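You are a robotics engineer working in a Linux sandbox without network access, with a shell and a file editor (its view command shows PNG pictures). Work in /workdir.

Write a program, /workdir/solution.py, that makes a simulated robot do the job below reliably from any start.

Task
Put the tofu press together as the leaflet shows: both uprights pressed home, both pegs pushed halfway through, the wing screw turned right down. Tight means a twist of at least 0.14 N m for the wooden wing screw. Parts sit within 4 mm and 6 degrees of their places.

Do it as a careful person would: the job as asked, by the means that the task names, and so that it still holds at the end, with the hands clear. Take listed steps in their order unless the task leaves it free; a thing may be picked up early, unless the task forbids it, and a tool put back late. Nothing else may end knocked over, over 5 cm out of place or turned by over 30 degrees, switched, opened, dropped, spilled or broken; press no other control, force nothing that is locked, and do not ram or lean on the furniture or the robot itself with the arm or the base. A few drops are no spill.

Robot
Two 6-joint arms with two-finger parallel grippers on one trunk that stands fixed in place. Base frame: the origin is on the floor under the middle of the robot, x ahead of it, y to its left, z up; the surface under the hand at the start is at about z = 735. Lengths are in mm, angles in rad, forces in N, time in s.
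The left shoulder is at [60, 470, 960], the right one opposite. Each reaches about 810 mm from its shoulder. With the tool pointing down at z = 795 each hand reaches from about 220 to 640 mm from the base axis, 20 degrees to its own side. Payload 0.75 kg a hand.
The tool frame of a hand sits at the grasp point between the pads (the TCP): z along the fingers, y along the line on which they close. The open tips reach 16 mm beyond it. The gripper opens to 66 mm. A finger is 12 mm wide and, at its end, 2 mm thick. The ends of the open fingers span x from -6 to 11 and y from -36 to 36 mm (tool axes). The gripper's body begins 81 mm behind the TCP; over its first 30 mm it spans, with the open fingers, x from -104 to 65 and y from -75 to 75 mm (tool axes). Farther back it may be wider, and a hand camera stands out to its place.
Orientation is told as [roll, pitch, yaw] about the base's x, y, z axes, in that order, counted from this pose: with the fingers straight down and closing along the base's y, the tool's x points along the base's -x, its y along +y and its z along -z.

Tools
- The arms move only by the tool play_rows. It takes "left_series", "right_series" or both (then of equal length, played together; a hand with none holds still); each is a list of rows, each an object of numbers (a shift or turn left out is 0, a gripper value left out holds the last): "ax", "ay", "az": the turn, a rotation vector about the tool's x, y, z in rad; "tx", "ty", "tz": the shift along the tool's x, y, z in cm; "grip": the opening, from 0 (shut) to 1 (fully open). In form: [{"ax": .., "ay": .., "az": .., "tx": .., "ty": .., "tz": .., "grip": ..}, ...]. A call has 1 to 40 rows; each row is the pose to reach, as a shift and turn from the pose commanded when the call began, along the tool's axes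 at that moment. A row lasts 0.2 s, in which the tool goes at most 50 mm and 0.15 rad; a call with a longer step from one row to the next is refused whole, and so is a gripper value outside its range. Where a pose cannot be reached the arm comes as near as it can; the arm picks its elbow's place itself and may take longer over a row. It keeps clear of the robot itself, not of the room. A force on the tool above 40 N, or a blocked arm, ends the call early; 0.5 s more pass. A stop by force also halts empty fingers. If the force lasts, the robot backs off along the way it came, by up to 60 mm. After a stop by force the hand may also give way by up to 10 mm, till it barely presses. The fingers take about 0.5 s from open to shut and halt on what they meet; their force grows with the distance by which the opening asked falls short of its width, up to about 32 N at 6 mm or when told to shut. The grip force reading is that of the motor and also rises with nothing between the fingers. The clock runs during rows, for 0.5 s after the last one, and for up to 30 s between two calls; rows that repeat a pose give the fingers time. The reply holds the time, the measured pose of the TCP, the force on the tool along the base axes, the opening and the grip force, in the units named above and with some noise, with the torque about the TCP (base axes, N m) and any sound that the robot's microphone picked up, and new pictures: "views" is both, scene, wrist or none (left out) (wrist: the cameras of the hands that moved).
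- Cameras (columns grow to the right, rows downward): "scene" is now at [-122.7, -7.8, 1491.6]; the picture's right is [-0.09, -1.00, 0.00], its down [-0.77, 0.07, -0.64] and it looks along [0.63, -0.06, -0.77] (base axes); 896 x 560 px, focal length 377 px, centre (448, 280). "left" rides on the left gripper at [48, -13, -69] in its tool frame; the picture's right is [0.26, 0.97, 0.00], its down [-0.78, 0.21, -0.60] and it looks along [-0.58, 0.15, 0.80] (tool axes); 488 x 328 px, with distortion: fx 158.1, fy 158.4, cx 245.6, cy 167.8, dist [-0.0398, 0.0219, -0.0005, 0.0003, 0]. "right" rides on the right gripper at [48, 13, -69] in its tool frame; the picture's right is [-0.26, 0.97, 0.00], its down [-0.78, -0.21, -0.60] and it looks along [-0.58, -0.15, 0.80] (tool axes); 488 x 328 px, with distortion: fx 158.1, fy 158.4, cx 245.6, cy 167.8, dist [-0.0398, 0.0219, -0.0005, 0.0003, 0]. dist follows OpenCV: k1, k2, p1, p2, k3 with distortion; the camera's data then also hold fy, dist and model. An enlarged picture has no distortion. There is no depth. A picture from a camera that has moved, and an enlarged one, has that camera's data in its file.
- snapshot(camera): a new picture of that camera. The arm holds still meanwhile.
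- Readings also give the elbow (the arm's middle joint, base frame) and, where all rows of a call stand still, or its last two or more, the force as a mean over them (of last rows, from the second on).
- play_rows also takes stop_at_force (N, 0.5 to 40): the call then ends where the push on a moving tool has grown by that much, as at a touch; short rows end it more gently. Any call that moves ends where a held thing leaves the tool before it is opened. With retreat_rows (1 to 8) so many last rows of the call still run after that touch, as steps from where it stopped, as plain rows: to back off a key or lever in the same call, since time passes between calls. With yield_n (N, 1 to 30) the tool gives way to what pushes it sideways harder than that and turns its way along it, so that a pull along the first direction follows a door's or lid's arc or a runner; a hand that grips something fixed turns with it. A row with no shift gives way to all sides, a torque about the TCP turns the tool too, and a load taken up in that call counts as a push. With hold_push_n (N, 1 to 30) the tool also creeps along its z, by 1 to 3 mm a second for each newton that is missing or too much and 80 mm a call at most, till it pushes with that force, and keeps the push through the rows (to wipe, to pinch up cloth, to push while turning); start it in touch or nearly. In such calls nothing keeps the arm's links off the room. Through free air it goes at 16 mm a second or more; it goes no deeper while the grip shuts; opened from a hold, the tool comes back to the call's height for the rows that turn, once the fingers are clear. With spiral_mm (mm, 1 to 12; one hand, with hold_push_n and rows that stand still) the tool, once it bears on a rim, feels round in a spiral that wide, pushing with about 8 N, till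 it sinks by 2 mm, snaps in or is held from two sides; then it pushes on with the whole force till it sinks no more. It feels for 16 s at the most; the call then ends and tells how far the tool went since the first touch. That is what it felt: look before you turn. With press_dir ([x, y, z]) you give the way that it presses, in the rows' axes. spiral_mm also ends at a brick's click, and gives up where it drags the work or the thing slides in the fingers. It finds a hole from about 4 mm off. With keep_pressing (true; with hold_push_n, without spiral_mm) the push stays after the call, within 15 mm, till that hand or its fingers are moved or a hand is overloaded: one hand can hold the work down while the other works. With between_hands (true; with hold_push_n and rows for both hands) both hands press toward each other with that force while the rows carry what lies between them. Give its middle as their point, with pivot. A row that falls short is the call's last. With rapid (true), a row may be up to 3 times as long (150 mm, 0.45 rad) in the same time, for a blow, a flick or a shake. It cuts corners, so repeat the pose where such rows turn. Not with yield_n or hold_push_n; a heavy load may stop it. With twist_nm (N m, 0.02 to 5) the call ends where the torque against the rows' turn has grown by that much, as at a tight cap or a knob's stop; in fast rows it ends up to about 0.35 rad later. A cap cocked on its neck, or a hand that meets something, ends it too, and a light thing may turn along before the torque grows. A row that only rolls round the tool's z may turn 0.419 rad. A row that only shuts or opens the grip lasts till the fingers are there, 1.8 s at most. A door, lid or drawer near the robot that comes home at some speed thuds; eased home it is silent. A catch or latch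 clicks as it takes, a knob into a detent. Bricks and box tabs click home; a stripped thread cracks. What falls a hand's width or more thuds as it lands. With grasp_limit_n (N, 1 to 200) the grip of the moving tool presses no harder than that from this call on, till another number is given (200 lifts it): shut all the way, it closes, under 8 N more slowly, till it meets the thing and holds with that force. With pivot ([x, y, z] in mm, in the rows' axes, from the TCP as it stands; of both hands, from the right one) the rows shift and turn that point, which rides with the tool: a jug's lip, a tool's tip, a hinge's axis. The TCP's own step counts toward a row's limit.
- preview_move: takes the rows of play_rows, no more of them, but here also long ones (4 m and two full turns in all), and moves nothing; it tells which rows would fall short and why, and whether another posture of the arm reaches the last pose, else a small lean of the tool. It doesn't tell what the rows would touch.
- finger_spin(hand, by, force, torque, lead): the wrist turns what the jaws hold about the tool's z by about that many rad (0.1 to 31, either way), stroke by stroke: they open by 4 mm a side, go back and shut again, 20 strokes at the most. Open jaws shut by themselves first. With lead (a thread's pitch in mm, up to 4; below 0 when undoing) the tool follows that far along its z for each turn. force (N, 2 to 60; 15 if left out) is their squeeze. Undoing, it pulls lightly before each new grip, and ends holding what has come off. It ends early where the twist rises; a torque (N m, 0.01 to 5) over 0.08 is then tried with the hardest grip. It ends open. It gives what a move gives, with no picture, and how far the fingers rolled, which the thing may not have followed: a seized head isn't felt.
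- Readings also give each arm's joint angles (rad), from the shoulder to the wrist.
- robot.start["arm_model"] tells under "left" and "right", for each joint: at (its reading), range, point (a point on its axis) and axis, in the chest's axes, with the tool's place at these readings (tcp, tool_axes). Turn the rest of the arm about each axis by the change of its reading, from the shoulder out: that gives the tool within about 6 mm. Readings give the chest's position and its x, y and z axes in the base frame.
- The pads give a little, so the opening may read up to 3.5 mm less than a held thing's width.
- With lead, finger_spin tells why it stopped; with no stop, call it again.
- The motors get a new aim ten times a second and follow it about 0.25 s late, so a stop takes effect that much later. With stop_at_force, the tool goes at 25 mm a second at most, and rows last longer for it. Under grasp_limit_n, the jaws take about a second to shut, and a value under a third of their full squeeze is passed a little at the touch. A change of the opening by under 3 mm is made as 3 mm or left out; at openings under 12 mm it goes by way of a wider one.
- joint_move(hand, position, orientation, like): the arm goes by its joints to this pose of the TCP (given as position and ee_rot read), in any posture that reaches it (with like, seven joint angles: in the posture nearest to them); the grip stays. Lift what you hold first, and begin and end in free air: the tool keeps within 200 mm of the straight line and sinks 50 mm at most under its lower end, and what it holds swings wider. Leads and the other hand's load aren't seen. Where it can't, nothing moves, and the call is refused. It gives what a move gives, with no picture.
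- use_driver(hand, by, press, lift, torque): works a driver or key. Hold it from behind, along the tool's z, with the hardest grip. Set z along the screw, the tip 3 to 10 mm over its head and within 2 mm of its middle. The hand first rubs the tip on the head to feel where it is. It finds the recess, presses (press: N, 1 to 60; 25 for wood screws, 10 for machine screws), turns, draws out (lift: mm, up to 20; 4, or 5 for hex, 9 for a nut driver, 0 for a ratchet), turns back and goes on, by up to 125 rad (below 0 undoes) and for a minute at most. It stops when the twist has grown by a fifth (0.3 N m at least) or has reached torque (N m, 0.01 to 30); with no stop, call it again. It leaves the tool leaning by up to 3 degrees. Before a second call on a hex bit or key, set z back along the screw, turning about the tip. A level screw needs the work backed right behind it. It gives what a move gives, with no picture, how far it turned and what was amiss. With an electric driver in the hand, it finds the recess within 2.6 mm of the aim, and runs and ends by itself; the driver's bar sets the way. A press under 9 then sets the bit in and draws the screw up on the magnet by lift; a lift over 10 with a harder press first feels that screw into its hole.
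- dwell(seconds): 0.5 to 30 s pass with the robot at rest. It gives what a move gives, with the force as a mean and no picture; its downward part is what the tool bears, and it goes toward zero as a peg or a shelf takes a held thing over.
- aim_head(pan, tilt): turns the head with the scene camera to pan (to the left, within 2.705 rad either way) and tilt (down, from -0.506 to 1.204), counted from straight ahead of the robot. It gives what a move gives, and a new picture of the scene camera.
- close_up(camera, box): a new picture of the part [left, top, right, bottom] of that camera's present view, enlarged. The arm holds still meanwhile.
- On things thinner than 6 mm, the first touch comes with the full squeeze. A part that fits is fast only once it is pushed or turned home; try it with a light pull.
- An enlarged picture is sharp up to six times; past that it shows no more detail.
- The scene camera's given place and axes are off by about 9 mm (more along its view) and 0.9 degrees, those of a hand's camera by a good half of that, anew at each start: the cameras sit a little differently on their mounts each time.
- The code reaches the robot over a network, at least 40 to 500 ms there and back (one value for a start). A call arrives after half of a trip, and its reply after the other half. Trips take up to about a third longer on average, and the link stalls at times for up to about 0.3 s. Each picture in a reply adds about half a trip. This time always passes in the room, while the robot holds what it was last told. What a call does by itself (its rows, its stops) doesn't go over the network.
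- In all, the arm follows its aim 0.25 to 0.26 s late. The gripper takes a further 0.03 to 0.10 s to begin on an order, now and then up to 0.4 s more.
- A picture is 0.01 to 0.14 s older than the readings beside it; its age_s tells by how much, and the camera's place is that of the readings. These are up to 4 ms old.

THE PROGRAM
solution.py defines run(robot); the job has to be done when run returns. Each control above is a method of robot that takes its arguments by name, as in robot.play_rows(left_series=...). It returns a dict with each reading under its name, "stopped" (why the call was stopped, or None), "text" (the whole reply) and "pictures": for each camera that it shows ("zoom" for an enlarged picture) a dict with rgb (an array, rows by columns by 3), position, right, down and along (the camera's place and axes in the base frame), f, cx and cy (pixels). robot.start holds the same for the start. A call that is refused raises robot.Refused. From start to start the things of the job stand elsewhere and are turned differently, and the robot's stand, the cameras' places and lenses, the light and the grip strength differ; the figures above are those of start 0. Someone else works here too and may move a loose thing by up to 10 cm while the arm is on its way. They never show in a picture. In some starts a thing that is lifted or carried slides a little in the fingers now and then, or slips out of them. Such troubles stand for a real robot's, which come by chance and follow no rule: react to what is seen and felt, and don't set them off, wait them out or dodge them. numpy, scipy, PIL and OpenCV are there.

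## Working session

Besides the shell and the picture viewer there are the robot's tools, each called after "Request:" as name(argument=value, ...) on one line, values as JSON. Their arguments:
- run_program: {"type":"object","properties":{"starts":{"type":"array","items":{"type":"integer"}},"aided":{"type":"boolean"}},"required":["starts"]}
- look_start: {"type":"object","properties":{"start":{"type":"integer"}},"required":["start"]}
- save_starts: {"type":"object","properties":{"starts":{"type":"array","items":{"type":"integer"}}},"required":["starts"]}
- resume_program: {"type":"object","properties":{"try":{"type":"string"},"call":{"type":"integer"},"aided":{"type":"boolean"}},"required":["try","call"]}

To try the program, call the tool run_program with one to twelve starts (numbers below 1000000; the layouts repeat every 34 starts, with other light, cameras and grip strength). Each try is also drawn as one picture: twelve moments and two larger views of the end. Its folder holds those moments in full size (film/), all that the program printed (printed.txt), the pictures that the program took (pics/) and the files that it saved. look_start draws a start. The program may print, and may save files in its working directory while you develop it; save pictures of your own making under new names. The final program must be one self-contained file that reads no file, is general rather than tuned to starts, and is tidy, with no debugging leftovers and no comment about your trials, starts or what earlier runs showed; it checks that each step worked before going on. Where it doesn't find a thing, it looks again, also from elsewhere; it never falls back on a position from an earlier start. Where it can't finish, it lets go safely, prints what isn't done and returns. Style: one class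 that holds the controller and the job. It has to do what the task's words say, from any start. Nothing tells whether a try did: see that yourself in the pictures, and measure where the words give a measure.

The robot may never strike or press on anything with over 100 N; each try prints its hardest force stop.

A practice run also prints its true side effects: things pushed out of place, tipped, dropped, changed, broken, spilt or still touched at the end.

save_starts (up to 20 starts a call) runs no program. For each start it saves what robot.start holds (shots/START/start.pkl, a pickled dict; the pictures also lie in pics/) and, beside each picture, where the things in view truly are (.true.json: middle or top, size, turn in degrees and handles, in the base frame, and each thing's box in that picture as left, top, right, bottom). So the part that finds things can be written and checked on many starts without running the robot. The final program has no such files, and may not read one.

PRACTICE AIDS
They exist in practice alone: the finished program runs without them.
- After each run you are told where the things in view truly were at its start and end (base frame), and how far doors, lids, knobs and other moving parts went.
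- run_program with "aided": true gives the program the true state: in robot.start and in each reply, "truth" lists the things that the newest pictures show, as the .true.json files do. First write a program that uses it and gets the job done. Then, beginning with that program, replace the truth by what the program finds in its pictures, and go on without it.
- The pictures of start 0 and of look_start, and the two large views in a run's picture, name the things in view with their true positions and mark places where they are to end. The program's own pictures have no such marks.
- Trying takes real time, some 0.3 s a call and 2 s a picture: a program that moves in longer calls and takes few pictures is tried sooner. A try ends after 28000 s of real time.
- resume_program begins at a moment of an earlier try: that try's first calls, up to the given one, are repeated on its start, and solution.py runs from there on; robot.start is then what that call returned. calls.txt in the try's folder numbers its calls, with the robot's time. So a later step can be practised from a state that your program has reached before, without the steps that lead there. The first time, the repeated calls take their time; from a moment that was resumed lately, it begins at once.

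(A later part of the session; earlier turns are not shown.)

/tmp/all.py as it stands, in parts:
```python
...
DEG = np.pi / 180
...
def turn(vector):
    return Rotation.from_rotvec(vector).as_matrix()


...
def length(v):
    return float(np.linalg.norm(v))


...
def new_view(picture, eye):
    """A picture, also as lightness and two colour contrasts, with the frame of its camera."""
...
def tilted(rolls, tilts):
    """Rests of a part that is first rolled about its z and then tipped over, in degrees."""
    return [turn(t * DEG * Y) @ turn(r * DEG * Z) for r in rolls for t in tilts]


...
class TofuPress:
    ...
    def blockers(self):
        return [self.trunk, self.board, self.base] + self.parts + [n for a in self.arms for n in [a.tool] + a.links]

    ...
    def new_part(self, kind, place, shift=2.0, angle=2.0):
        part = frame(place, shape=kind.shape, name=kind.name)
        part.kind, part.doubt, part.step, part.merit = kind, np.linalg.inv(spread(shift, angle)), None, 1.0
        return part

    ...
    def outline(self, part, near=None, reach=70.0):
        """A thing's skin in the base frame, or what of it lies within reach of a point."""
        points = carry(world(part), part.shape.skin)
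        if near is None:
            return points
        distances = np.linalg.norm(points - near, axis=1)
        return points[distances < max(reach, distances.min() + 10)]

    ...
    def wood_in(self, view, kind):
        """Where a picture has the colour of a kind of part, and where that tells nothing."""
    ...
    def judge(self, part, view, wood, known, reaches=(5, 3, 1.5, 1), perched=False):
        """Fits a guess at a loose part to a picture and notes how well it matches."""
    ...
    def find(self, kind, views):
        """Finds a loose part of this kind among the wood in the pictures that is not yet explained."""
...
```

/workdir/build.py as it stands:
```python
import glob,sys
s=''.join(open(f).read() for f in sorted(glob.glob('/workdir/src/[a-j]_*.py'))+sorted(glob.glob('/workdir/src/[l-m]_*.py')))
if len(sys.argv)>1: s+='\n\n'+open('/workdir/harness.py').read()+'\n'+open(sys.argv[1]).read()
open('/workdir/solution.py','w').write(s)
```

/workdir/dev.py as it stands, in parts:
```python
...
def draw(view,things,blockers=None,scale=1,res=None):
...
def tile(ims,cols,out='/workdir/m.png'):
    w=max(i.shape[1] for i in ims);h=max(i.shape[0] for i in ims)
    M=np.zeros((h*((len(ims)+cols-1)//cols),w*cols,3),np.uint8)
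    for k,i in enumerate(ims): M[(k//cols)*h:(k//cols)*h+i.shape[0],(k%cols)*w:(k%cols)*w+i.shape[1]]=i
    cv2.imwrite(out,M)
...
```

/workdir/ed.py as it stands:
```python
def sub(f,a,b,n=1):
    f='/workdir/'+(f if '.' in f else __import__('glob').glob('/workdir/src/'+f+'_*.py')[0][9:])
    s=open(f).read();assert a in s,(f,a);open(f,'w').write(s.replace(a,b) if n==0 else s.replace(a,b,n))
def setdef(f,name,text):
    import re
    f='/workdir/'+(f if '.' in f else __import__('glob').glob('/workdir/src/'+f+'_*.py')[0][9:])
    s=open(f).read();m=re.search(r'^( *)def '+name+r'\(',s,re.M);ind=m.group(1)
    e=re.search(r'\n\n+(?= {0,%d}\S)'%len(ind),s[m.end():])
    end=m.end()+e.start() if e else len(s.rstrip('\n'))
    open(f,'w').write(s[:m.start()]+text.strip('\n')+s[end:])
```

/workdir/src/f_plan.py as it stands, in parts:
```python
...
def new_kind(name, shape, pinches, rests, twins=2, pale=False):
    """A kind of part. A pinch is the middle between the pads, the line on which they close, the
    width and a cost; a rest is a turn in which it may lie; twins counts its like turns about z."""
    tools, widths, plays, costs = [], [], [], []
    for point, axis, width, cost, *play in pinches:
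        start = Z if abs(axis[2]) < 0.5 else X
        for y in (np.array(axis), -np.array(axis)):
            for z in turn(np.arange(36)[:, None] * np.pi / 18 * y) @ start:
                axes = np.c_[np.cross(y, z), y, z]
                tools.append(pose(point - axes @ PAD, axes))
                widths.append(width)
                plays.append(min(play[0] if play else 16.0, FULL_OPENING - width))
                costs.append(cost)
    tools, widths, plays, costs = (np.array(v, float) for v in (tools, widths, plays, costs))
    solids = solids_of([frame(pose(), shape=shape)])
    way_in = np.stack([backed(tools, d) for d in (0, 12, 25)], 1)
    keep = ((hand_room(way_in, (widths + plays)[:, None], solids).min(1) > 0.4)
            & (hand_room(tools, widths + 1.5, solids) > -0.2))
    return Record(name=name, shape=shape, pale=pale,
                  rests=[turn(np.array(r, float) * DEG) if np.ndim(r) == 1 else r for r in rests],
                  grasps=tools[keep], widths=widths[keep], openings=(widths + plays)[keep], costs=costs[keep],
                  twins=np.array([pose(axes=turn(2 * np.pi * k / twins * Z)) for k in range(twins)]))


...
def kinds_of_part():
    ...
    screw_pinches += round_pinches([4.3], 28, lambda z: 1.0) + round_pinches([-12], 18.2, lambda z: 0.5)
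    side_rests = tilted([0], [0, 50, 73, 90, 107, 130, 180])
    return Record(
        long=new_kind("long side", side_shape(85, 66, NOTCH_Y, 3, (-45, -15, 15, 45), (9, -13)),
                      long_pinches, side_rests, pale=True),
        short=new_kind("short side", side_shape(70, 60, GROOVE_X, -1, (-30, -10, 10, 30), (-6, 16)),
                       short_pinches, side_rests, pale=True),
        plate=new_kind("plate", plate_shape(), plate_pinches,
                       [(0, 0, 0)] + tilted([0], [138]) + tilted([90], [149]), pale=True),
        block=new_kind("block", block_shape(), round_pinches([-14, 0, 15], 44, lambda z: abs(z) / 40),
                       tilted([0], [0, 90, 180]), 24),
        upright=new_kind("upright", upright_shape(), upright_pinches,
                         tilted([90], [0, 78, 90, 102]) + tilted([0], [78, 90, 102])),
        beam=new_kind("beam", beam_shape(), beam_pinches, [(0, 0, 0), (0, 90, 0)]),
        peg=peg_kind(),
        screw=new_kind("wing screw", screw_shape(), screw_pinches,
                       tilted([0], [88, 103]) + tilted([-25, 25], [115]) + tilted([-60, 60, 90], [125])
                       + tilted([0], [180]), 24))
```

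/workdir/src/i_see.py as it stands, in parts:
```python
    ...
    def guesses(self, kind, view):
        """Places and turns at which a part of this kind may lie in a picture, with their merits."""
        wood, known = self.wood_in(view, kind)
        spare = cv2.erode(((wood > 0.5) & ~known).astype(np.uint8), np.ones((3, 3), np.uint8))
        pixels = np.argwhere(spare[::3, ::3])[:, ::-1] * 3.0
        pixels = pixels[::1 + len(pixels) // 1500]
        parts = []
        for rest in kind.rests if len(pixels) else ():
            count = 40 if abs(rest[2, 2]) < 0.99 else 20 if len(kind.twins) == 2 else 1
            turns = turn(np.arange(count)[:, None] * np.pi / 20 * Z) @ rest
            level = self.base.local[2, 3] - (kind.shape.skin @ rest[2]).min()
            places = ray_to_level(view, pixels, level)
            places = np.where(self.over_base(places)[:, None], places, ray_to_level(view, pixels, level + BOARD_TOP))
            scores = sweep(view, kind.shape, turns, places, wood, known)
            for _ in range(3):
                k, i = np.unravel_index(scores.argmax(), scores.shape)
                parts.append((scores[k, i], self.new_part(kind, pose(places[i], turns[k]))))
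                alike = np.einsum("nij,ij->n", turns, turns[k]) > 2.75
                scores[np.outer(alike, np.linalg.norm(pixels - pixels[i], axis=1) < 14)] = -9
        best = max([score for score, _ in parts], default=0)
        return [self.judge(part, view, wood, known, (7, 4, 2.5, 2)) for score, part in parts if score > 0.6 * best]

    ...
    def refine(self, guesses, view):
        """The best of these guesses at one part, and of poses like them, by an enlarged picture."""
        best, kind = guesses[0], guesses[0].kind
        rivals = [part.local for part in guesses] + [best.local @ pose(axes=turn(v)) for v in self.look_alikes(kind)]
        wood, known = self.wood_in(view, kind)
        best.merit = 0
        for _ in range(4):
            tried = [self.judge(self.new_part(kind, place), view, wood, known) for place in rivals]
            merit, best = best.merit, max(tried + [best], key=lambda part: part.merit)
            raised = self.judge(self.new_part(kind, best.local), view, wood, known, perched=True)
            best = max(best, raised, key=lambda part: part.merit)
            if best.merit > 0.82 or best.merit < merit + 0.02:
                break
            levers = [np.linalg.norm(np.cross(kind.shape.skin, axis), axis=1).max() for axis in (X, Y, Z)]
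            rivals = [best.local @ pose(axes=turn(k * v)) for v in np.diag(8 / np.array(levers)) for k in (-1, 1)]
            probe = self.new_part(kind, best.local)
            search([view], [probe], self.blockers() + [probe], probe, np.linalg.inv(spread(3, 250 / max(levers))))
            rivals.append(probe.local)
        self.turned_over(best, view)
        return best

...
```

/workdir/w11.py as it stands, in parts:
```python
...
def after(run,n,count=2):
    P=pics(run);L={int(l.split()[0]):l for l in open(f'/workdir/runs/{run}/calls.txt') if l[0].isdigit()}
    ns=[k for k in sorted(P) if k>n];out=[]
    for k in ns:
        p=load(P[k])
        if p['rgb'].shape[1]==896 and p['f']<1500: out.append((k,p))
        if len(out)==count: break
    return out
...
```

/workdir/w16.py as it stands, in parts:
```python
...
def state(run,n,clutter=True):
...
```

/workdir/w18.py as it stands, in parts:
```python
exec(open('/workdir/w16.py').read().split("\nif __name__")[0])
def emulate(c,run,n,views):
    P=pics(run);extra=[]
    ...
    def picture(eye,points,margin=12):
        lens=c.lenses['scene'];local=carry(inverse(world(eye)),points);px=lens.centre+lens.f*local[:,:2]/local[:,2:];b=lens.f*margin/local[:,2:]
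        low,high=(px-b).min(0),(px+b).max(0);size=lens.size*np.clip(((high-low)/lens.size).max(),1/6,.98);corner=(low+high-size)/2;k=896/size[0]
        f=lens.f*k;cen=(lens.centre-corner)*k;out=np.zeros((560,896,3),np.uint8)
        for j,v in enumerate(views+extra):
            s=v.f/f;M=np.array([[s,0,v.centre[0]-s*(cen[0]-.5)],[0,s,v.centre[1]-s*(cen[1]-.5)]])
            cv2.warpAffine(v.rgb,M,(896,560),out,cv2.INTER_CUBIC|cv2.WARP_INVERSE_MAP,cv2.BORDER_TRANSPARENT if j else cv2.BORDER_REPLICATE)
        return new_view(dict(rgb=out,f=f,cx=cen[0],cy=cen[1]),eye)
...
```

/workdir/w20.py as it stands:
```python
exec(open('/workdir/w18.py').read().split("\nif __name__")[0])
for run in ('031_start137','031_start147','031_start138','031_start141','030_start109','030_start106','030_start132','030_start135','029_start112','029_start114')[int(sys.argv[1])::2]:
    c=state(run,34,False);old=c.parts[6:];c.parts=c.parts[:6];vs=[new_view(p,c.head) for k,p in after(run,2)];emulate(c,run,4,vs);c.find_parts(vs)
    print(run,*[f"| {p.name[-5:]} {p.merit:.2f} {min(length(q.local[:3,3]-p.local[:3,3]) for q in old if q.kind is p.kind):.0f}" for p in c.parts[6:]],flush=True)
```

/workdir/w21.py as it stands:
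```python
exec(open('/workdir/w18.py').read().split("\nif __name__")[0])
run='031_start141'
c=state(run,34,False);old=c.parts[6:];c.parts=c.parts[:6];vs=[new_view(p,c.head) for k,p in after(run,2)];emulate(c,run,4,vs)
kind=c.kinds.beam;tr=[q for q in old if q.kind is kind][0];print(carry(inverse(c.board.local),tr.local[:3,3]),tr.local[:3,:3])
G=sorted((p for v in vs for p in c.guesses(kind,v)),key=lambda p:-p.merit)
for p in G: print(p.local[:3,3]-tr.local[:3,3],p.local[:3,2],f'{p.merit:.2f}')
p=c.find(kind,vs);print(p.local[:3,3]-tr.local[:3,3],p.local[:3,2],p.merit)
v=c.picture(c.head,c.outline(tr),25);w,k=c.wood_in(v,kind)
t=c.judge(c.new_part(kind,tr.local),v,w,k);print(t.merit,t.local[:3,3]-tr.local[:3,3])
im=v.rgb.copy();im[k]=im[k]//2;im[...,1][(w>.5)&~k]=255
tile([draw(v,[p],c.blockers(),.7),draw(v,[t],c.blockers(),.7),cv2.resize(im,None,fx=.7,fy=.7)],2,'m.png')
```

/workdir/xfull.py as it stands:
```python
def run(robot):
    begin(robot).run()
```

View /workdir/m.png

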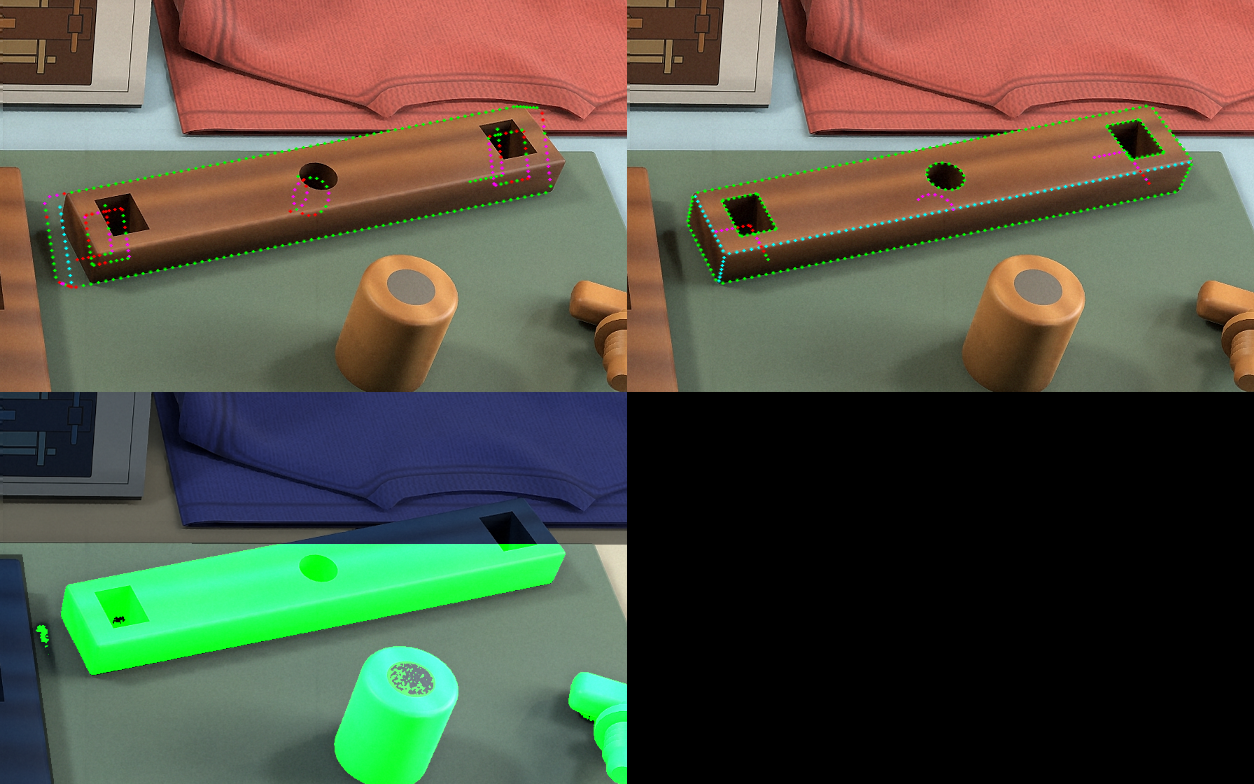

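```bash
cd /workdir; export OMP_NUM_THREADS=1 OPENBLAS_NUM_THREADS=1; sed -i "s/for p in G: print(p.local\[:3,3\]-tr.local\[:3,3\],p.local\[:3,2\],f'{p.merit:.2f}')/for p in G[:6]: print(p.local[:3,3]-tr.local[:3,3],p.local[:3,2],f'{p.merit:.2f}',(heading(p.local)-heading(tr.local))\/DEG)/" w21.py; python3 w21.py; cat src/d_vision.py | sed -n 150,299p
```

```text
[  76.39 -286.83  -11.24] [[ 0.97 -0.25 -0.01]
 [ 0.25  0.97 -0.  ]
 [ 0.01  0.    1.  ]]
[ 1.08 -0.55 -1.19] [0. 0. 1.] 0.41 -4.405787448032891
[-6.88 10.36  9.79] [ 0.95  0.3  -0.01] 0.36 130.77820969228438
[ 2.07 12.14 -1.02] [-0.    0.01  1.  ] 0.36 2.1433042593710923
[-19.56  10.15  13.44] [-0.98 -0.19 -0.02] 0.32 57.997692949246684
[-12.49 -11.85  10.42] [-0.98 -0.18 -0.03] 0.25 27.61468765197966
[  4.21 -19.78  -1.43] [-0.  0.  1.] 0.23 -4.525081361728489
[-15.35  13.02  14.57] [ 0.73  0.16 -0.66] 0.6879791386397414
0.9335525991323181 [ 0.17 -0.06 -0.16]
    pixels = np.asarray(pixels, np.float32)
    flat = pixels.reshape(-1, 2)
    count = len(flat)
    flat = np.vstack([flat, np.zeros((-count % 512, 2), np.float32)]).reshape(-1, 512, 2)
    if not count:
        return np.zeros(pixels.shape[:-1] + image.shape[2:], np.float32)
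    out = cv2.remap(image, flat, None, cv2.INTER_LINEAR, borderMode=cv2.BORDER_REPLICATE)
    return out.reshape((-1,) + image.shape[2:])[:count].reshape(pixels.shape[:-1] + image.shape[2:])


def find_edges(edges, reach):
    """Looks across each edge sample, reach mm either way, for the likeliest step in the picture."""
    window = np.clip(reach * edges.scale, 2.0, 40)
    steps = np.arange(-int(window.max()) - 5, int(window.max()) + 6)
    line = edges.pixels[:, None] + steps[None, :, None] * edges.normal[:, None]
    along = (edges.normal[:, ::-1] * [1, -1])[:, None] * np.clip(0.7 * edges.scale, 0.8, 2)[:, None, None]
    profile = sum(sample(edges.view.smooth, line + k * along) for k in (-1, 0, 1)) / 3
    tones = np.log(profile + 25) @ CONTRASTS.T
    slope = np.linalg.norm(tones[:, 2:] - tones[:, :-2], axis=2)[:, 2:-2] / 2
    before, here, after = slope[:, :-2], slope[:, 1:-1], slope[:, 2:]
    steps = steps[4:-4]
    peak = (here >= before) & (here > after) & (here > 0.018) & (np.abs(steps) <= window[:, None] + 0.5)
    merit = peak * here / (here + 0.06) * np.exp(-(steps / window[:, None]) ** 2)
    best = merit.argmax(1)
    i = np.arange(len(best))
    near = profile[i[:, None], best[:, None] + 4 + np.arange(-3, 4)]
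    change = np.diff(near, axis=1) @ CONTRASTS.T
    change = np.maximum((change * change[:, 2:4].sum(1, keepdims=True)).sum(2), 0) ** 2 + 1e-9
    edges.offset = steps[best] + change @ np.arange(-2.5, 3) / change.sum(1)
    edges.strength = np.where(merit[i, best] > 0, here[i, best] / (here[i, best] + 0.04), 0.0)
    edges.target = edges.pixels + edges.offset[:, None] * edges.normal


def edge_rows(edges, free):
    """How far each sample lies from its match, and how that changes with each free frame."""
    eye = world(edges.view.eye)
    points = carry(world(edges.node), edges.local)
    pixels, depth = project(edges.view, points)
    miss = ((edges.target - pixels) * edges.normal).sum(1)
    lean = ((pixels - edges.view.centre) * edges.normal).sum(1)
    slope = (np.c_[edges.view.f * edges.normal, -lean] / depth[:, None]) @ eye[:3, :3].T
    rows = np.zeros((len(miss), 6 * len(free)))
    for k, node in enumerate(free):
        sign = among(node, lineage(edges.node)) - among(node, lineage(edges.view.eye))
        if sign:
            outer = np.eye(3) if node.parent is None else world(node.parent)[:3, :3]
            lever = np.cross(points - world(node)[:3, 3], slope)
            rows[:, 6 * k:6 * k + 6] = sign * np.c_[slope @ outer, lever @ outer]
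    return miss, rows


def fit(views, things, blockers, beliefs, reaches=(4, 2.5, 1.5, 1.0)):
    """Moves the frames in beliefs, (frame, expected pose, information), till the edges of the
    things lie on those in the pictures. Tells the covariance and how well each thing matches."""
    free = [b[0] for b in beliefs]
    groups, normal = [], np.eye(6 * len(free))
    for reach in reaches:
        solids = solids_of(blockers)
        groups = [visible_edges(v, t, solids, 1.0 + 0.3 * reach) for v in views for t in things]
        groups = [g for g in groups if len(g.pixels)]
        for g in groups:
            find_edges(g, reach)
        for tight in (0.5, 0.35, 0.25):
            normal, pull = np.zeros((6 * len(free),) * 2), np.zeros(6 * len(free))
            for k, (node, expected, information) in enumerate(beliefs):
                part = slice(6 * k, 6 * k + 6)
                normal[part, part] += information
                pull[part] += information @ gap(node.local, expected)
            for g in groups:
                miss, rows = edge_rows(g, free)
                width = np.maximum(tight * reach * g.scale, 0.5)
                noise = 0.5 ** 2 + (0.35 * g.scale) ** 2 + 0.3 * width ** 2
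                weight = g.weight * g.strength / (1 + (miss / width) ** 2) ** 1.5 / noise * 0.5
                normal += rows.T @ (rows * weight[:, None])
                pull += rows.T @ (miss * weight)
                g.miss = miss
            if free:
                step = np.linalg.solve(normal, pull)
                for k, node in enumerate(free):
                    node.local = nudge(node.local, step[6 * k:6 * k + 6])
    matched, seen = {}, {}
    for g in groups:
        good = (g.strength > 0) * np.exp(-(g.miss / np.maximum(0.9 * g.scale, 1.2)) ** 2)
        matched[id(g.node)] = matched.get(id(g.node), 0) + (good * g.weight).sum()
        seen[id(g.node)] = seen.get(id(g.node), 0) + g.weight.sum()
    return Record(covariance=np.linalg.inv(normal),
                  seen=lambda *nodes: sum(seen.get(id(n), 0) for n in nodes),
                  share=lambda *nodes: (sum(matched.get(id(n), 0) for n in nodes)
                                        / max(sum(seen.get(id(n), 0) for n in nodes), 8)))


def slope_maps(view, blur):
    """The strength of the picture's edges by direction, smeared over so many pixels."""
    if blur not in view.slopes:
        dx, dy = (cv2.Sobel(view.image, cv2.CV_32F, *d, scale=1 / 8) for d in ((1, 0), (0, 1)))
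        xx, yy, xy = (dx * dx).sum(2), (dy * dy).sum(2), (dx * dy).sum(2)
        size = np.sqrt(xx + yy)
        bearing = 0.5 * np.arctan2(2 * xy, xx - yy)
        size = np.clip((size - 0.015) / 0.06, 0, 1)
        disc = cv2.getStructuringElement(cv2.MORPH_ELLIPSE, (2 * (blur // 2) + 1,) * 2)
        maps = []
        for k in range(8):
            layer = size * np.maximum(np.cos(2 * (bearing - k * np.pi / 8)), 0) ** 3
            layer = cv2.dilate(cv2.blur(layer.astype(np.float32), (3, 3)), disc)
            maps.append(cv2.GaussianBlur(layer, (0, 0), 0.5 * blur))
        view.slopes[blur] = np.array(maps)
    return view.slopes[blur]


def edge_score(view, blur, pixels, normal):
    """The edge strength under samples at these pixels (any leading axes), none outside the picture."""
    maps = slope_maps(view, blur)
    layer = np.round(np.arctan2(normal[..., 1], normal[..., 0]) * 8 / np.pi).astype(int) % 8
    u, v = np.round(pixels[..., 0]).astype(int), np.round(pixels[..., 1]).astype(int)
    inside = (u >= 0) & (v >= 0) & (u < view.size[0]) & (v < view.size[1])
    return maps[layer, v.clip(0, view.size[1] - 1), u.clip(0, view.size[0] - 1)] * inside


def search(views, things, blockers, node, covariance, tries=1500):
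    """Moves one frame to where the things' edges match best, within the given spread."""
    solids = solids_of(blockers)
    groups = [visible_edges(v, t, solids, 2.0) for v in views for t in things]
    stride = 1 + sum(len(g.pixels) for g in groups) // 450
    chance = np.random.default_rng(0)
    root = np.linalg.cholesky(covariance + 1e-10 * np.eye(6))
    start, origin = node.local.copy(), world(node)[:3, 3]
    outer = np.eye(3) if node.parent is None else world(node.parent)[:3, :3]
    pool = np.zeros((1, 6))
    for width, blur in ((1.0, 7), (0.4, 5), (0.2, 3), (0.1, 3)):
        draws = pool[chance.integers(len(pool), size=tries)] + width * chance.standard_normal((tries, 6))
        draws[:len(pool)] = pool
        steps = draws @ root.T
        turns, shifts = turn(steps[:, 3:] @ outer.T), steps[:, :3] @ outer.T
        score, total = np.zeros(tries), 1e-6
        for g in groups:
            sign = among(node, lineage(g.node)) - among(node, lineage(g.view.eye))
            if not sign or not len(g.pixels):
                continue
            points = carry(world(g.node), g.local[::stride]) - origin
            if sign > 0:
                points = points @ turns.transpose(0, 2, 1) + shifts[:, None]
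            else:
                points = (points - shifts[:, None]) @ turns
            pixels = project(g.view, points + origin)[0]
            score += edge_score(g.view, blur, pixels, g.normal[::stride]) @ g.weight[::stride]
            total += g.weight[::stride].sum()
        score = score / total - 0.004 * (draws ** 2).sum(1)
        pool = draws[np.argsort(-score)[:12]]
    node.local = nudge(start, root @ pool[0])
```

```bash
cd /workdir; export OMP_NUM_THREADS=1 OPENBLAS_NUM_THREADS=1; cat > /tmp/e1.py <<'E'
from ed import *
sub('i', '''        parts = []
        for rest in kind.rests if len(pixels) else ():
            count = 40 if abs(rest[2, 2]) < 0.99 else 20 if len(kind.twins) == 2 else 1
            turns = turn(np.arange(count)[:, None] * np.pi / 20 * Z) @ rest''', '''        parts, half_turn = [], max(20, int(0.32 * np.abs(kind.shape.skin).max()))
        for rest in kind.rests if len(pixels) else ():
            count = 2 * half_turn if abs(rest[2, 2]) < 0.99 else half_turn if len(kind.twins) == 2 else 1
            turns = turn(np.arange(count)[:, None] * np.pi / half_turn * Z) @ rest''')
sub('f', '''    return Record(name=name, shape=shape, pale=pale,
                  rests=[turn(np.array(r, float) * DEG) if np.ndim(r) == 1 else r for r in rests],
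''', '''    return Record(name=name, shape=shape, pale=pale, rests=rests,
''')
sub('f', '''[(0, 0, 0)] + tilted([0], [138]) + tilted([90], [149])''', '''tilted([0], [0, 138]) + tilted([90], [149])''')
sub('f', '''beam_pinches, [(0, 0, 0), (0, 90, 0)])''', '''beam_pinches, tilted([0], [0, 90]))''')
E
PYTHONPATH=. python3 /tmp/e1.py; python3 build.py xfull.py; (timeout 560 python3 w20.py 0 > /tmp/o0 2>&1 & timeout 560 python3 w20.py 1 > /tmp/o1 2>&1; wait); cat /tmp/o0 /tmp/o1
```

```text
031_start137 | beam 0.94 21 | plate 0.94 0 | right 0.87 0 | right 0.83 0 | block 0.84 0 | screw 0.76 0
031_start138 | beam 0.95 0 | plate 0.87 0 | right 0.88 0 | right 0.84 0 | block 0.86 0 | screw 0.72 2
030_start109 | beam 0.89 0 | plate 0.93 0 | right 0.91 0 | right 0.91 0 | block 0.94 0 | screw 0.76 0
030_start132 | beam 0.93 0 | plate 0.95 0 | right 0.91 0 | right 0.83 0 | block 0.95 0 | screw 0.70 0
029_start112 | beam 0.95 0 | plate 0.92 0 | right 0.92 0 | right 0.90 0 | block 0.88 1 | screw 0.75 0
031_start147 | beam 0.94 0 | plate 0.82 0 | right 0.94 0 | right 0.92 0 | block 0.85 0 | screw 0.74 0
031_start141 | beam 0.93 0 | plate 0.92 0 | right 0.93 0 | right 0.88 5 | block 0.91 0 | screw 0.78 0
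030_start106 | beam 0.88 1 | plate 0.92 0 | right 0.90 0 | right 0.89 0 | block 0.93 0 | screw 0.72 0
030_start135 | beam 0.94 0 | plate 0.76 0 | right 0.93 0 | right 0.93 0 | block 0.86 0 | screw 0.68 0
029_start114 | beam 0.93 0 | plate 0.94 0 | right 0.89 0 | right 0.87 7 | block 0.85 0 | screw 0.73 2
```

```bash
cd /workdir; export OMP_NUM_THREADS=1 OPENBLAS_NUM_THREADS=1; cat > w21.py <<'E'
exec(open('/workdir/w18.py').read().split("\nif __name__")[0])
ims=[]
for run in ('031_start141','029_start114'):
    c=state(run,34,False);old=c.parts[6:];c.parts=c.parts[:6]+[q for q in old if q.name in('beam','plate')];vs=[new_view(p,c.head) for k,p in after(run,2)];emulate(c,run,4,vs)
    kind=c.kinds.upright
    for i in range(2):
        p=c.find(kind,vs);tr=min([q for q in old if q.kind is kind],key=lambda q:length(q.local[:3,3]-p.local[:3,3]))
        v=c.picture(c.head,c.outline(tr),25);w,k=c.wood_in(v,kind)
        t=c.judge(c.new_part(kind,tr.local),v,w,k)
        print(p.local[:3,3]-tr.local[:3,3],p.local[2,:3],tr.local[2,:3],p.merit,t.merit)
        if length(p.local[:3,3]-tr.local[:3,3])>3: ims+=[draw(v,[p],c.blockers(),.7),draw(v,[t],c.blockers(),.7)]
        c.parts.append(p)
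tile(ims,2,'m.png')
E
python3 w21.py
```

```text
[ 0.21  0.19 -0.32] [ 0.  1. -0.] [0. 1. 0.] 0.9255057984116118 0.9228739495852912
[-2.44  0.94  4.74] [0.45 0.88 0.11] [ 0.46  0.89 -0.  ] 0.8789750336903955 0.9702829179228931
[-0.04 -0.04  0.11] [-0.  1. -0.] [-0.  1. -0.] 0.8946697028089108 0.8941151516556887
[ 5.26 -0.56  4.24] [-0.  0.  1.] [-0.94 -0.06 -0.33] 0.8694458040045986 0.5854850751426426
```

View /workdir/m.png

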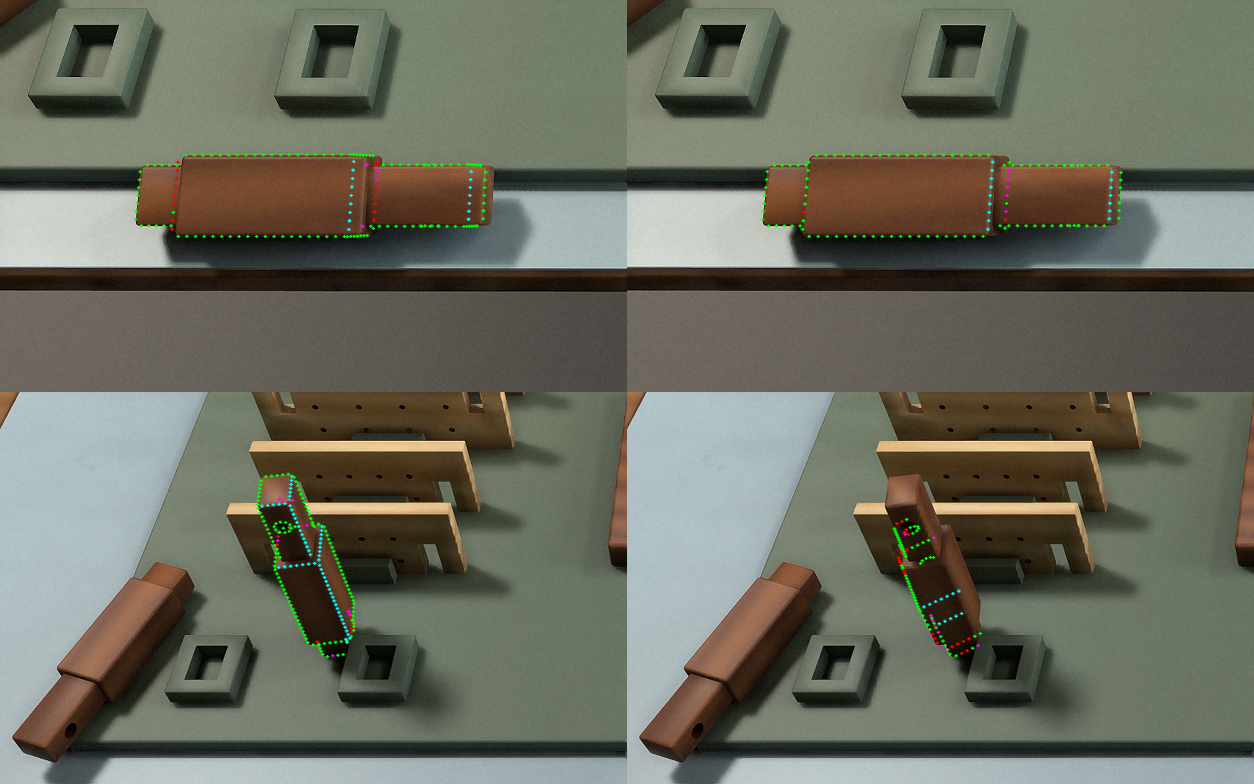

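```bash
cd /workdir; export OMP_NUM_THREADS=1 OPENBLAS_NUM_THREADS=1; cat > /tmp/e1.py <<'E'
from ed import *
sub('i', '''if best.merit > 0.82 or best.merit < merit + 0.02:''', '''if best.merit > 0.9 or best.merit < merit + 0.02:''')
E
PYTHONPATH=. python3 /tmp/e1.py; python3 build.py xfull.py; time python3 w21.py; cat src/j_plan.py
```

```text
[ 0.21  0.19 -0.32] [ 0.  1. -0.] [0. 1. 0.] 0.9255057984116118 0.9228739495852912
[ 0.18  0.1  -0.36] [ 0.46  0.89 -0.  ] [ 0.46  0.89 -0.  ] 0.970007597377138 0.9702829179228931
[0.01 0.01 0.03] [-0.  1. -0.] [-0.  1. -0.] 0.8947960087064896 0.8941151516556887
[ 5.29 -0.54  4.21] [-0.  0.  1.] [-0.94 -0.06 -0.33] 0.8694910680091961 0.5854850751426426

    # ------------------------------------------------------------ planning

    HANDOVER_COST, RELAY_COST = 6.0, 32.0

    def strain(self, arm, tools):
        """How awkward each run of tool poses (last axis but two) is for an arm; inf if beyond it."""
        tools = np.array(tools)
        tools[..., :3, 3] -= arm.error[6:9]
        q, left = backward(arm, tools)
        q = q - arm.error[:6]
        room = np.minimum(q - arm.limits[:, 0], arm.limits[:, 1] - q).min(-1)
        cost = (22 / np.maximum(left - 3, 1e-3) + 0.12 / np.maximum(room - 0.08, 1e-5)
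                + 0.2 / np.maximum(q[..., 4] - 0.15, 1e-5)).max(-1)
        jump = np.abs(q - q[..., :1, :]).max((-1, -2))
        return np.where((cost < 7) & (jump < 0.9), cost + jump, np.inf)

    def run_costs(self, arm, tools, openings, solids, slack=0.0):
        """The cost of each run of tool poses, with the hand's opening at each of them."""
        shape = tools.shape[:-3]
        openings = np.broadcast_to(openings, tools.shape[:-2]).reshape(-1, tools.shape[-3])
        tools = tools.reshape(-1, *tools.shape[-3:])
        costs = self.strain(arm, tools)
        some = np.nonzero(np.isfinite(costs))[0]
        if len(some):
            keys = np.round(np.c_[tools[some, 0, :3].reshape(-1, 12) * 20 + 0.013, openings[some, 0]])
            _, first, back = np.unique(keys.astype(int), axis=0, return_index=True, return_inverse=True)
            room = hand_room(tools[some[first]], openings[some[first]], solids).min(1)[back.ravel()] + slack
            costs[some] += np.where(room > 0.3, 3 / (np.maximum(room, 0.3) + 0.5) - 0.35, np.inf)
        return costs.reshape(shape)

    def goal(self, step, out=0.0):
        """Where a step's part belongs, going by where its mates truly are, so many mm short of home."""
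        home = self.base.local @ step.home
        moves = [carry(world(mate.part) @ inverse(self.base.local @ mate.part.home), self.in_kit(point))
                 - self.in_kit(point) for mate, point in step.mates]
        if len(moves) == 2:
            span = self.in_kit(step.mates[1][1]) - self.in_kit(step.mates[0][1])
            home = nudge(home, np.r_[0, 0, 0, 0, 0, np.cross(span, moves[1] - moves[0])[2] / (span @ span)])
        way = self.base.local[:3, :3] @ step.way
        move = np.mean(moves, 0) if moves else np.zeros(3)
        return shifted(home, move - (move @ way + out) * way)

    def put_costs(self, arm, part, step, grasps, widths, slack=0.0):
        """What it costs to set a part in from each grasp, for each of its like turns and for each
        distance short of home at which it may be let go of."""
        costs, spans = [], widths[:, None, None] + np.array([0, 0, RELEASE, RELEASE])
        solids = self.obstacles(without=[part])
        for last in step.lasts:
            outs = (step.entry + 22, max(step.entry / 2, last), last, last)
            tools = np.array([self.goal(step, out) for out in outs]) @ (part.kind.twins @ grasps[:, None])[:, :, None]
            tools[:, :, 3] = backed(tools[:, :, 3], 30)
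            costs.append(self.run_costs(arm, tools, spans, solids, slack) + 0.3 * (last - step.lasts[0]))
        return np.stack(costs, -1)

    def pick_costs(self, arm, part, way):
        """What it costs to take a part by each grasp; those like one that has failed cost more."""
        kind = part.kind
        at = world(part) @ kind.grasps @ way.lean
        tools = np.stack([at, backed(at, 18), backed(at, 40), pose(30 * Z) @ at], 1)
        costs = self.run_costs(arm, tools, opening_for(kind, way)[:, None], self.obstacles(without=[part]), way.slack)
        for failed in self.failures:
            costs += 2.5 * (np.linalg.norm((at - failed) * [40, 40, 40, 1], axis=(1, 2)) < 28)
        return np.where((kind.widths > 23) | (way.angle == 0), costs + way.cost, np.inf)

    def pair_costs(self, kind, grasp, width, opening, takes):
        """What it costs for the other hand to take each of these grasps while this one holds."""
        ways = np.stack([backed(kind.grasps[takes], d) for d in (0, 20, 45)], 1)
        hands = [frame(grasp, shape=hand_shape(round(span))) for span in (width, opening)]
        hands.append(frame(backed(grasp, 25), shape=hands[1].shape))
        room = hand_room(ways, kind.openings[takes, None], solids_of(hands), 20.0).min(1)
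        return np.where(room > 5, 14 / np.maximum(room, 5) - 0.7, np.inf)

    def spread_best(self, kind, costs, count):
        """The cheapest grasps, leaving out those much like a cheaper one."""
        marks = carry_all(kind.grasps, np.array([PAD, (0, 0, -45), (25, 0, 0)])).reshape(len(costs), -1)
        costs, chosen = costs.copy(), []
        while len(chosen) < count and np.isfinite(costs.min()):
            chosen.append(int(costs.argmin()))
            costs[np.linalg.norm(marks - marks[chosen[-1]], axis=1) < (12 if len(kind.twins) == 2 else 24)] = np.inf
        return np.array(chosen, int)

    def values(self, part, step):
        """For each arm, what it costs to finish the step from each grasp without letting go."""
        kind = part.kind
        return {arm.side: self.put_costs(arm, part, step, kind.grasps, kind.widths).min((1, 2)) + kind.costs
                for arm in self.arms}

    def passes(self, kind, grasp, width, opening, theirs, mine):
        """The other hand's grasps, with what it costs to finish by way of each. Where that hand
        cannot finish, it is to hold the part while this one takes it anew."""
        takes = self.spread_best(kind, theirs, 40)
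        costs = self.pair_costs(kind, grasp, width, opening, takes) + theirs[takes] if len(takes) else np.zeros(0)
        if not np.isfinite(costs).any():
            takes, costs = self.spread_best(kind, kind.costs, 150), np.full(150, np.inf)
            costs = costs[:len(takes)]
            for last in self.spread_best(kind, mine, 8):
                onward = self.pair_costs(kind, kind.grasps[last], kind.widths[last], kind.openings[last], takes)
                costs = np.minimum(costs, onward + mine[last] + self.HANDOVER_COST)
            costs = costs + 0.5 * kind.costs[takes] + self.pair_costs(kind, grasp, width, opening, takes)
        return takes, costs + self.HANDOVER_COST

    def plan_pick(self, part, step):
        """The arm, grasp and manner with which the step costs least in all. At worst the part is taken
        only to be laid down again where it is handier."""
        kind, values, options = part.kind, self.values(part, step), []
        for way in MANNERS:
            if options and min(o.cost for o in options) < 10 + way.cost:
                continue
            for arm in self.arms:
                picks = self.pick_costs(arm, part, way)
                mine, theirs = values[arm.side], values[self.other(arm).side]
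                for costs in (picks + mine, picks + 0.5 * kind.costs + self.RELAY_COST):
                    options.append(Record(arm=arm, index=int(costs.argmin()), way=way, cost=costs.min(), direct=True))
                for k in self.spread_best(kind, picks + 0.5 * kind.costs, 24):
                    start = picks[k] + 0.5 * kind.costs[k]
                    if start + self.HANDOVER_COST + min(theirs.min(), 9 + mine.min()) < min(o.cost for o in options):
                        costs = self.passes(kind, kind.grasps[k], kind.widths[k], kind.openings[k], theirs, mine)[1]
                        options.append(Record(arm=arm, index=k, way=way, cost=start + costs.min(), direct=False))
        return min(options, key=lambda option: option.cost)

    def plan_meeting(self, giver, part, step):
        """The other hand's grasp, and a pose of the part at which both arms are at ease; or None."""
        kind, taker, grasp = part.kind, self.other(giver), inverse(part.local)
        values = self.values(part, step)
        takes, costs = self.passes(kind, grasp, part.width, part.width + RELEASE, values[taker.side], values[giver.side])
        chance = np.random.default_rng(1)
        places = np.tile(np.eye(4), (5000, 1, 1))
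        places[:, :3, :3] = Rotation.from_quat(chance.standard_normal((5000, 4))).as_matrix()
        places[:, :3, 3] = chance.uniform((280, -90, SURFACE + 110), (460, 90, SURFACE + 240), (5000, 3))
        gives = np.stack([places @ grasp, backed(places @ grasp, 45)], 1)
        overhang = np.maximum(self.on_board((-180, 0, 0))[0] - places[:, 0, 3], 0)
        ease = self.strain(giver, gives) + (places[:, 2, 3] - SURFACE - 110) / 80 + overhang / 40
        places, gives, ease = (v[np.isfinite(ease)] for v in (places, gives, ease))
        solids, best = self.obstacles(without=[part]), None
        for k in np.argsort(costs)[:5]:
            if not np.isfinite(costs[k]):
                break
            tools = np.stack([backed(places @ kind.grasps[takes[k]], d) for d in (0, 45, 80)], 1)
            total = costs[k] + 0.6 * (ease + self.strain(taker, tools))
            some = np.argsort(total)[:250]
            room = np.minimum(hand_room(np.concatenate([tools[some], gives[some]], 1), 50.0, solids, 30.0).min(1),
                              clearance(carry_all(places[some], kind.shape.skin), 0, solids).min(1))
            total = np.where(room >= 27, total[some], np.inf)
            if np.isfinite(total.min()) and (best is None or total.min() < best.cost):
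                best = Record(cost=total.min(), index=takes[k], place=places[some[total.argmin()]])
        return best

    def plan_touch(self, part, line):
        """An arm, and its pose for any point, with which the shut fingertips can follow a line downward."""
        axes = Rotation.from_quat(np.random.default_rng(2).standard_normal((9000, 4))).as_matrix()
        leans = np.arccos(-axes[:, 2, 2])
        axes, leans = axes[leans < 65 * DEG], leans[leans < 65 * DEG]
        corners = np.array([(x, y, 16) for x in (-1.3, 8.3) for y in (-2.5, 2.5)]) @ axes.transpose(0, 2, 1)
        tips = corners[np.arange(len(axes)), corners[..., 2].argmin(1)]
        tools = np.tile(np.eye(4), (len(axes), len(line), 1, 1))
        tools[..., :3, :3], tools[..., :3, 3] = axes[:, None], line - tips[:, None]
        solids = self.obstacles(without=[part])
        costs = np.array([self.run_costs(arm, tools, 0.0, solids) + 4 * leans ** 2 for arm in self.arms])
        side, k = np.unravel_index(costs.argmin(), costs.shape)
        if not np.isfinite(costs.min()):
            raise Trouble(f"the top of the {part.name} is out of reach")
        return self.arms[side], lambda point: pose(point - tips[k], axes[k])

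    def plan_rest(self, arm, step):
        """A tool pose at which the held part lies on a free spot of the board, as it would by itself if
        the arm can manage that, and from which the step can be done."""
        part, chance, count = arm.held, np.random.default_rng(3), 6000
        rests, twins = (np.array(turns)[chance.integers(len(turns), size=count), :3, :3]
                        for turns in (part.kind.rests, part.kind.twins))
        tilts = chance.standard_normal((count, 3)) * chance.choice((0, 0, 0.25, 0.7), (count, 1))
        middles = np.array([carry(inverse(self.board.local), world(part)[:3, 3]), (-150, 0, 0)])
        spots = chance.choice(middles, count) + chance.standard_normal((count, 3)) * chance.choice((40, 150), (count, 1))
        places = np.tile(np.eye(4), (count, 1, 1))
        places[:, :3, :3] = turn(chance.uniform(-np.pi, np.pi, (count, 1)) * Z) @ turn(tilts) @ rests @ twins
        places[:, :3, 3] = self.on_board(np.clip(spots, (-165, -390, BOARD_TOP), (60, 390, BOARD_TOP)))
        places[:, 2, 3] += 1.0 - (places[:, 2, :3] @ part.shape.skin.T).min(1)
        tools, solids = places @ inverse(part.local), self.obstacles(without=[part])
        runs = np.stack([tools, backed(tools, 30), pose(40 * Z) @ tools], 1)
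        costs = self.run_costs(arm, runs, part.width + RELEASE, solids, 1.0) + 20 * np.linalg.norm(tilts, axis=1)
        some = np.nonzero(np.isfinite(costs))[0]
        if not len(some):
            raise Trouble(f"there is no room to lay the {part.name} down")
        room = clearance(carry_all(pose(25 * Z) @ places[some], part.shape.skin[::2]), 0, solids, 25.0).min(1)
        costs = costs[some] - room + np.abs(backward(arm, tools[some])[0] - arm.q).sum(1)
        grasp, best = part.local, (np.inf, None)
        for k in np.argsort(costs)[:25]:
            if best[0] > costs[k] + 0.5 * self.RELAY_COST:
                part.local = inverse(arm.tool.local) @ places[some[k]]
                best = min(best, (costs[k] + min(self.plan_pick(part, step).cost, 50), some[k]))
        part.local = grasp
        return tools[best[1]]

    def lay_out_steps(self):
        """The leaflet's steps. Home is the part's pose in kit axes and way the way it goes in. It has
        to pass gates, so many mm short of home, with some play; it may be let go of at any of lasts."""
        kinds = self.kinds

        def step(name, kind, place, gates, play, axes=None, way=-Z, mates=(), lasts=(0,)):
            self.steps.append(Record(name=name, kind=kind, home=pose(place, axes), gates=gates, entry=gates[0],
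                                     play=play, way=way, mates=mates, lasts=lasts, part=None, begun=False,
                                     done=False))
            return self.steps[-1]

        longs = [step(name + " long side", kinds.long, (k * GROOVE_X, 0, 27), [6], 0.5)
                 for name, k in (("far", 1), ("near", -1))]
        sides = (("left", 1), ("right", -1))
        for name, k in sides:
            step(name + " short side", kinds.short, (0, k * NOTCH_Y, 30), [60, 30], 0.5, turn(np.pi * unit(X + Y)),
                 mates=[(side, (side.home[0, 3], k * NOTCH_Y, 45)) for side in longs], lasts=(0, 9, 18))
        plate = step("plate", kinds.plate, (0, 0, 19), [60], 1.0, lasts=(0, 6, 12, 20))
        step("block", kinds.block, (0, 0, 38), [50, 28], 0.8, mates=[(plate, (0, 0, 30))])
        posts = [step(name + " upright", kinds.upright, (0, k * POST_Y, 53), [18], 0.5) for name, k in sides]
        beam = step("beam", kinds.beam, (0, 0, 88), [48], 0.7,
                    mates=[(post, post.home[:3, 3] + 65 * Z) for post in posts])
        for (name, k), post in zip(sides, posts):
            step(name + " peg", kinds.peg, (0, k * POST_Y, 105), [52], 0.6, turn(np.pi / 2 * Y), X,
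                 [(post, (0, k * POST_Y, 105))], (0, 26))
        step("wing screw", kinds.screw, (0, 0, 100.6), [34.9], 0.8, mates=[(beam, (0, 0, 100))], lasts=(18.5,))
real	0m31.078s
user	0m30.628s
sys	0m0.600s
```

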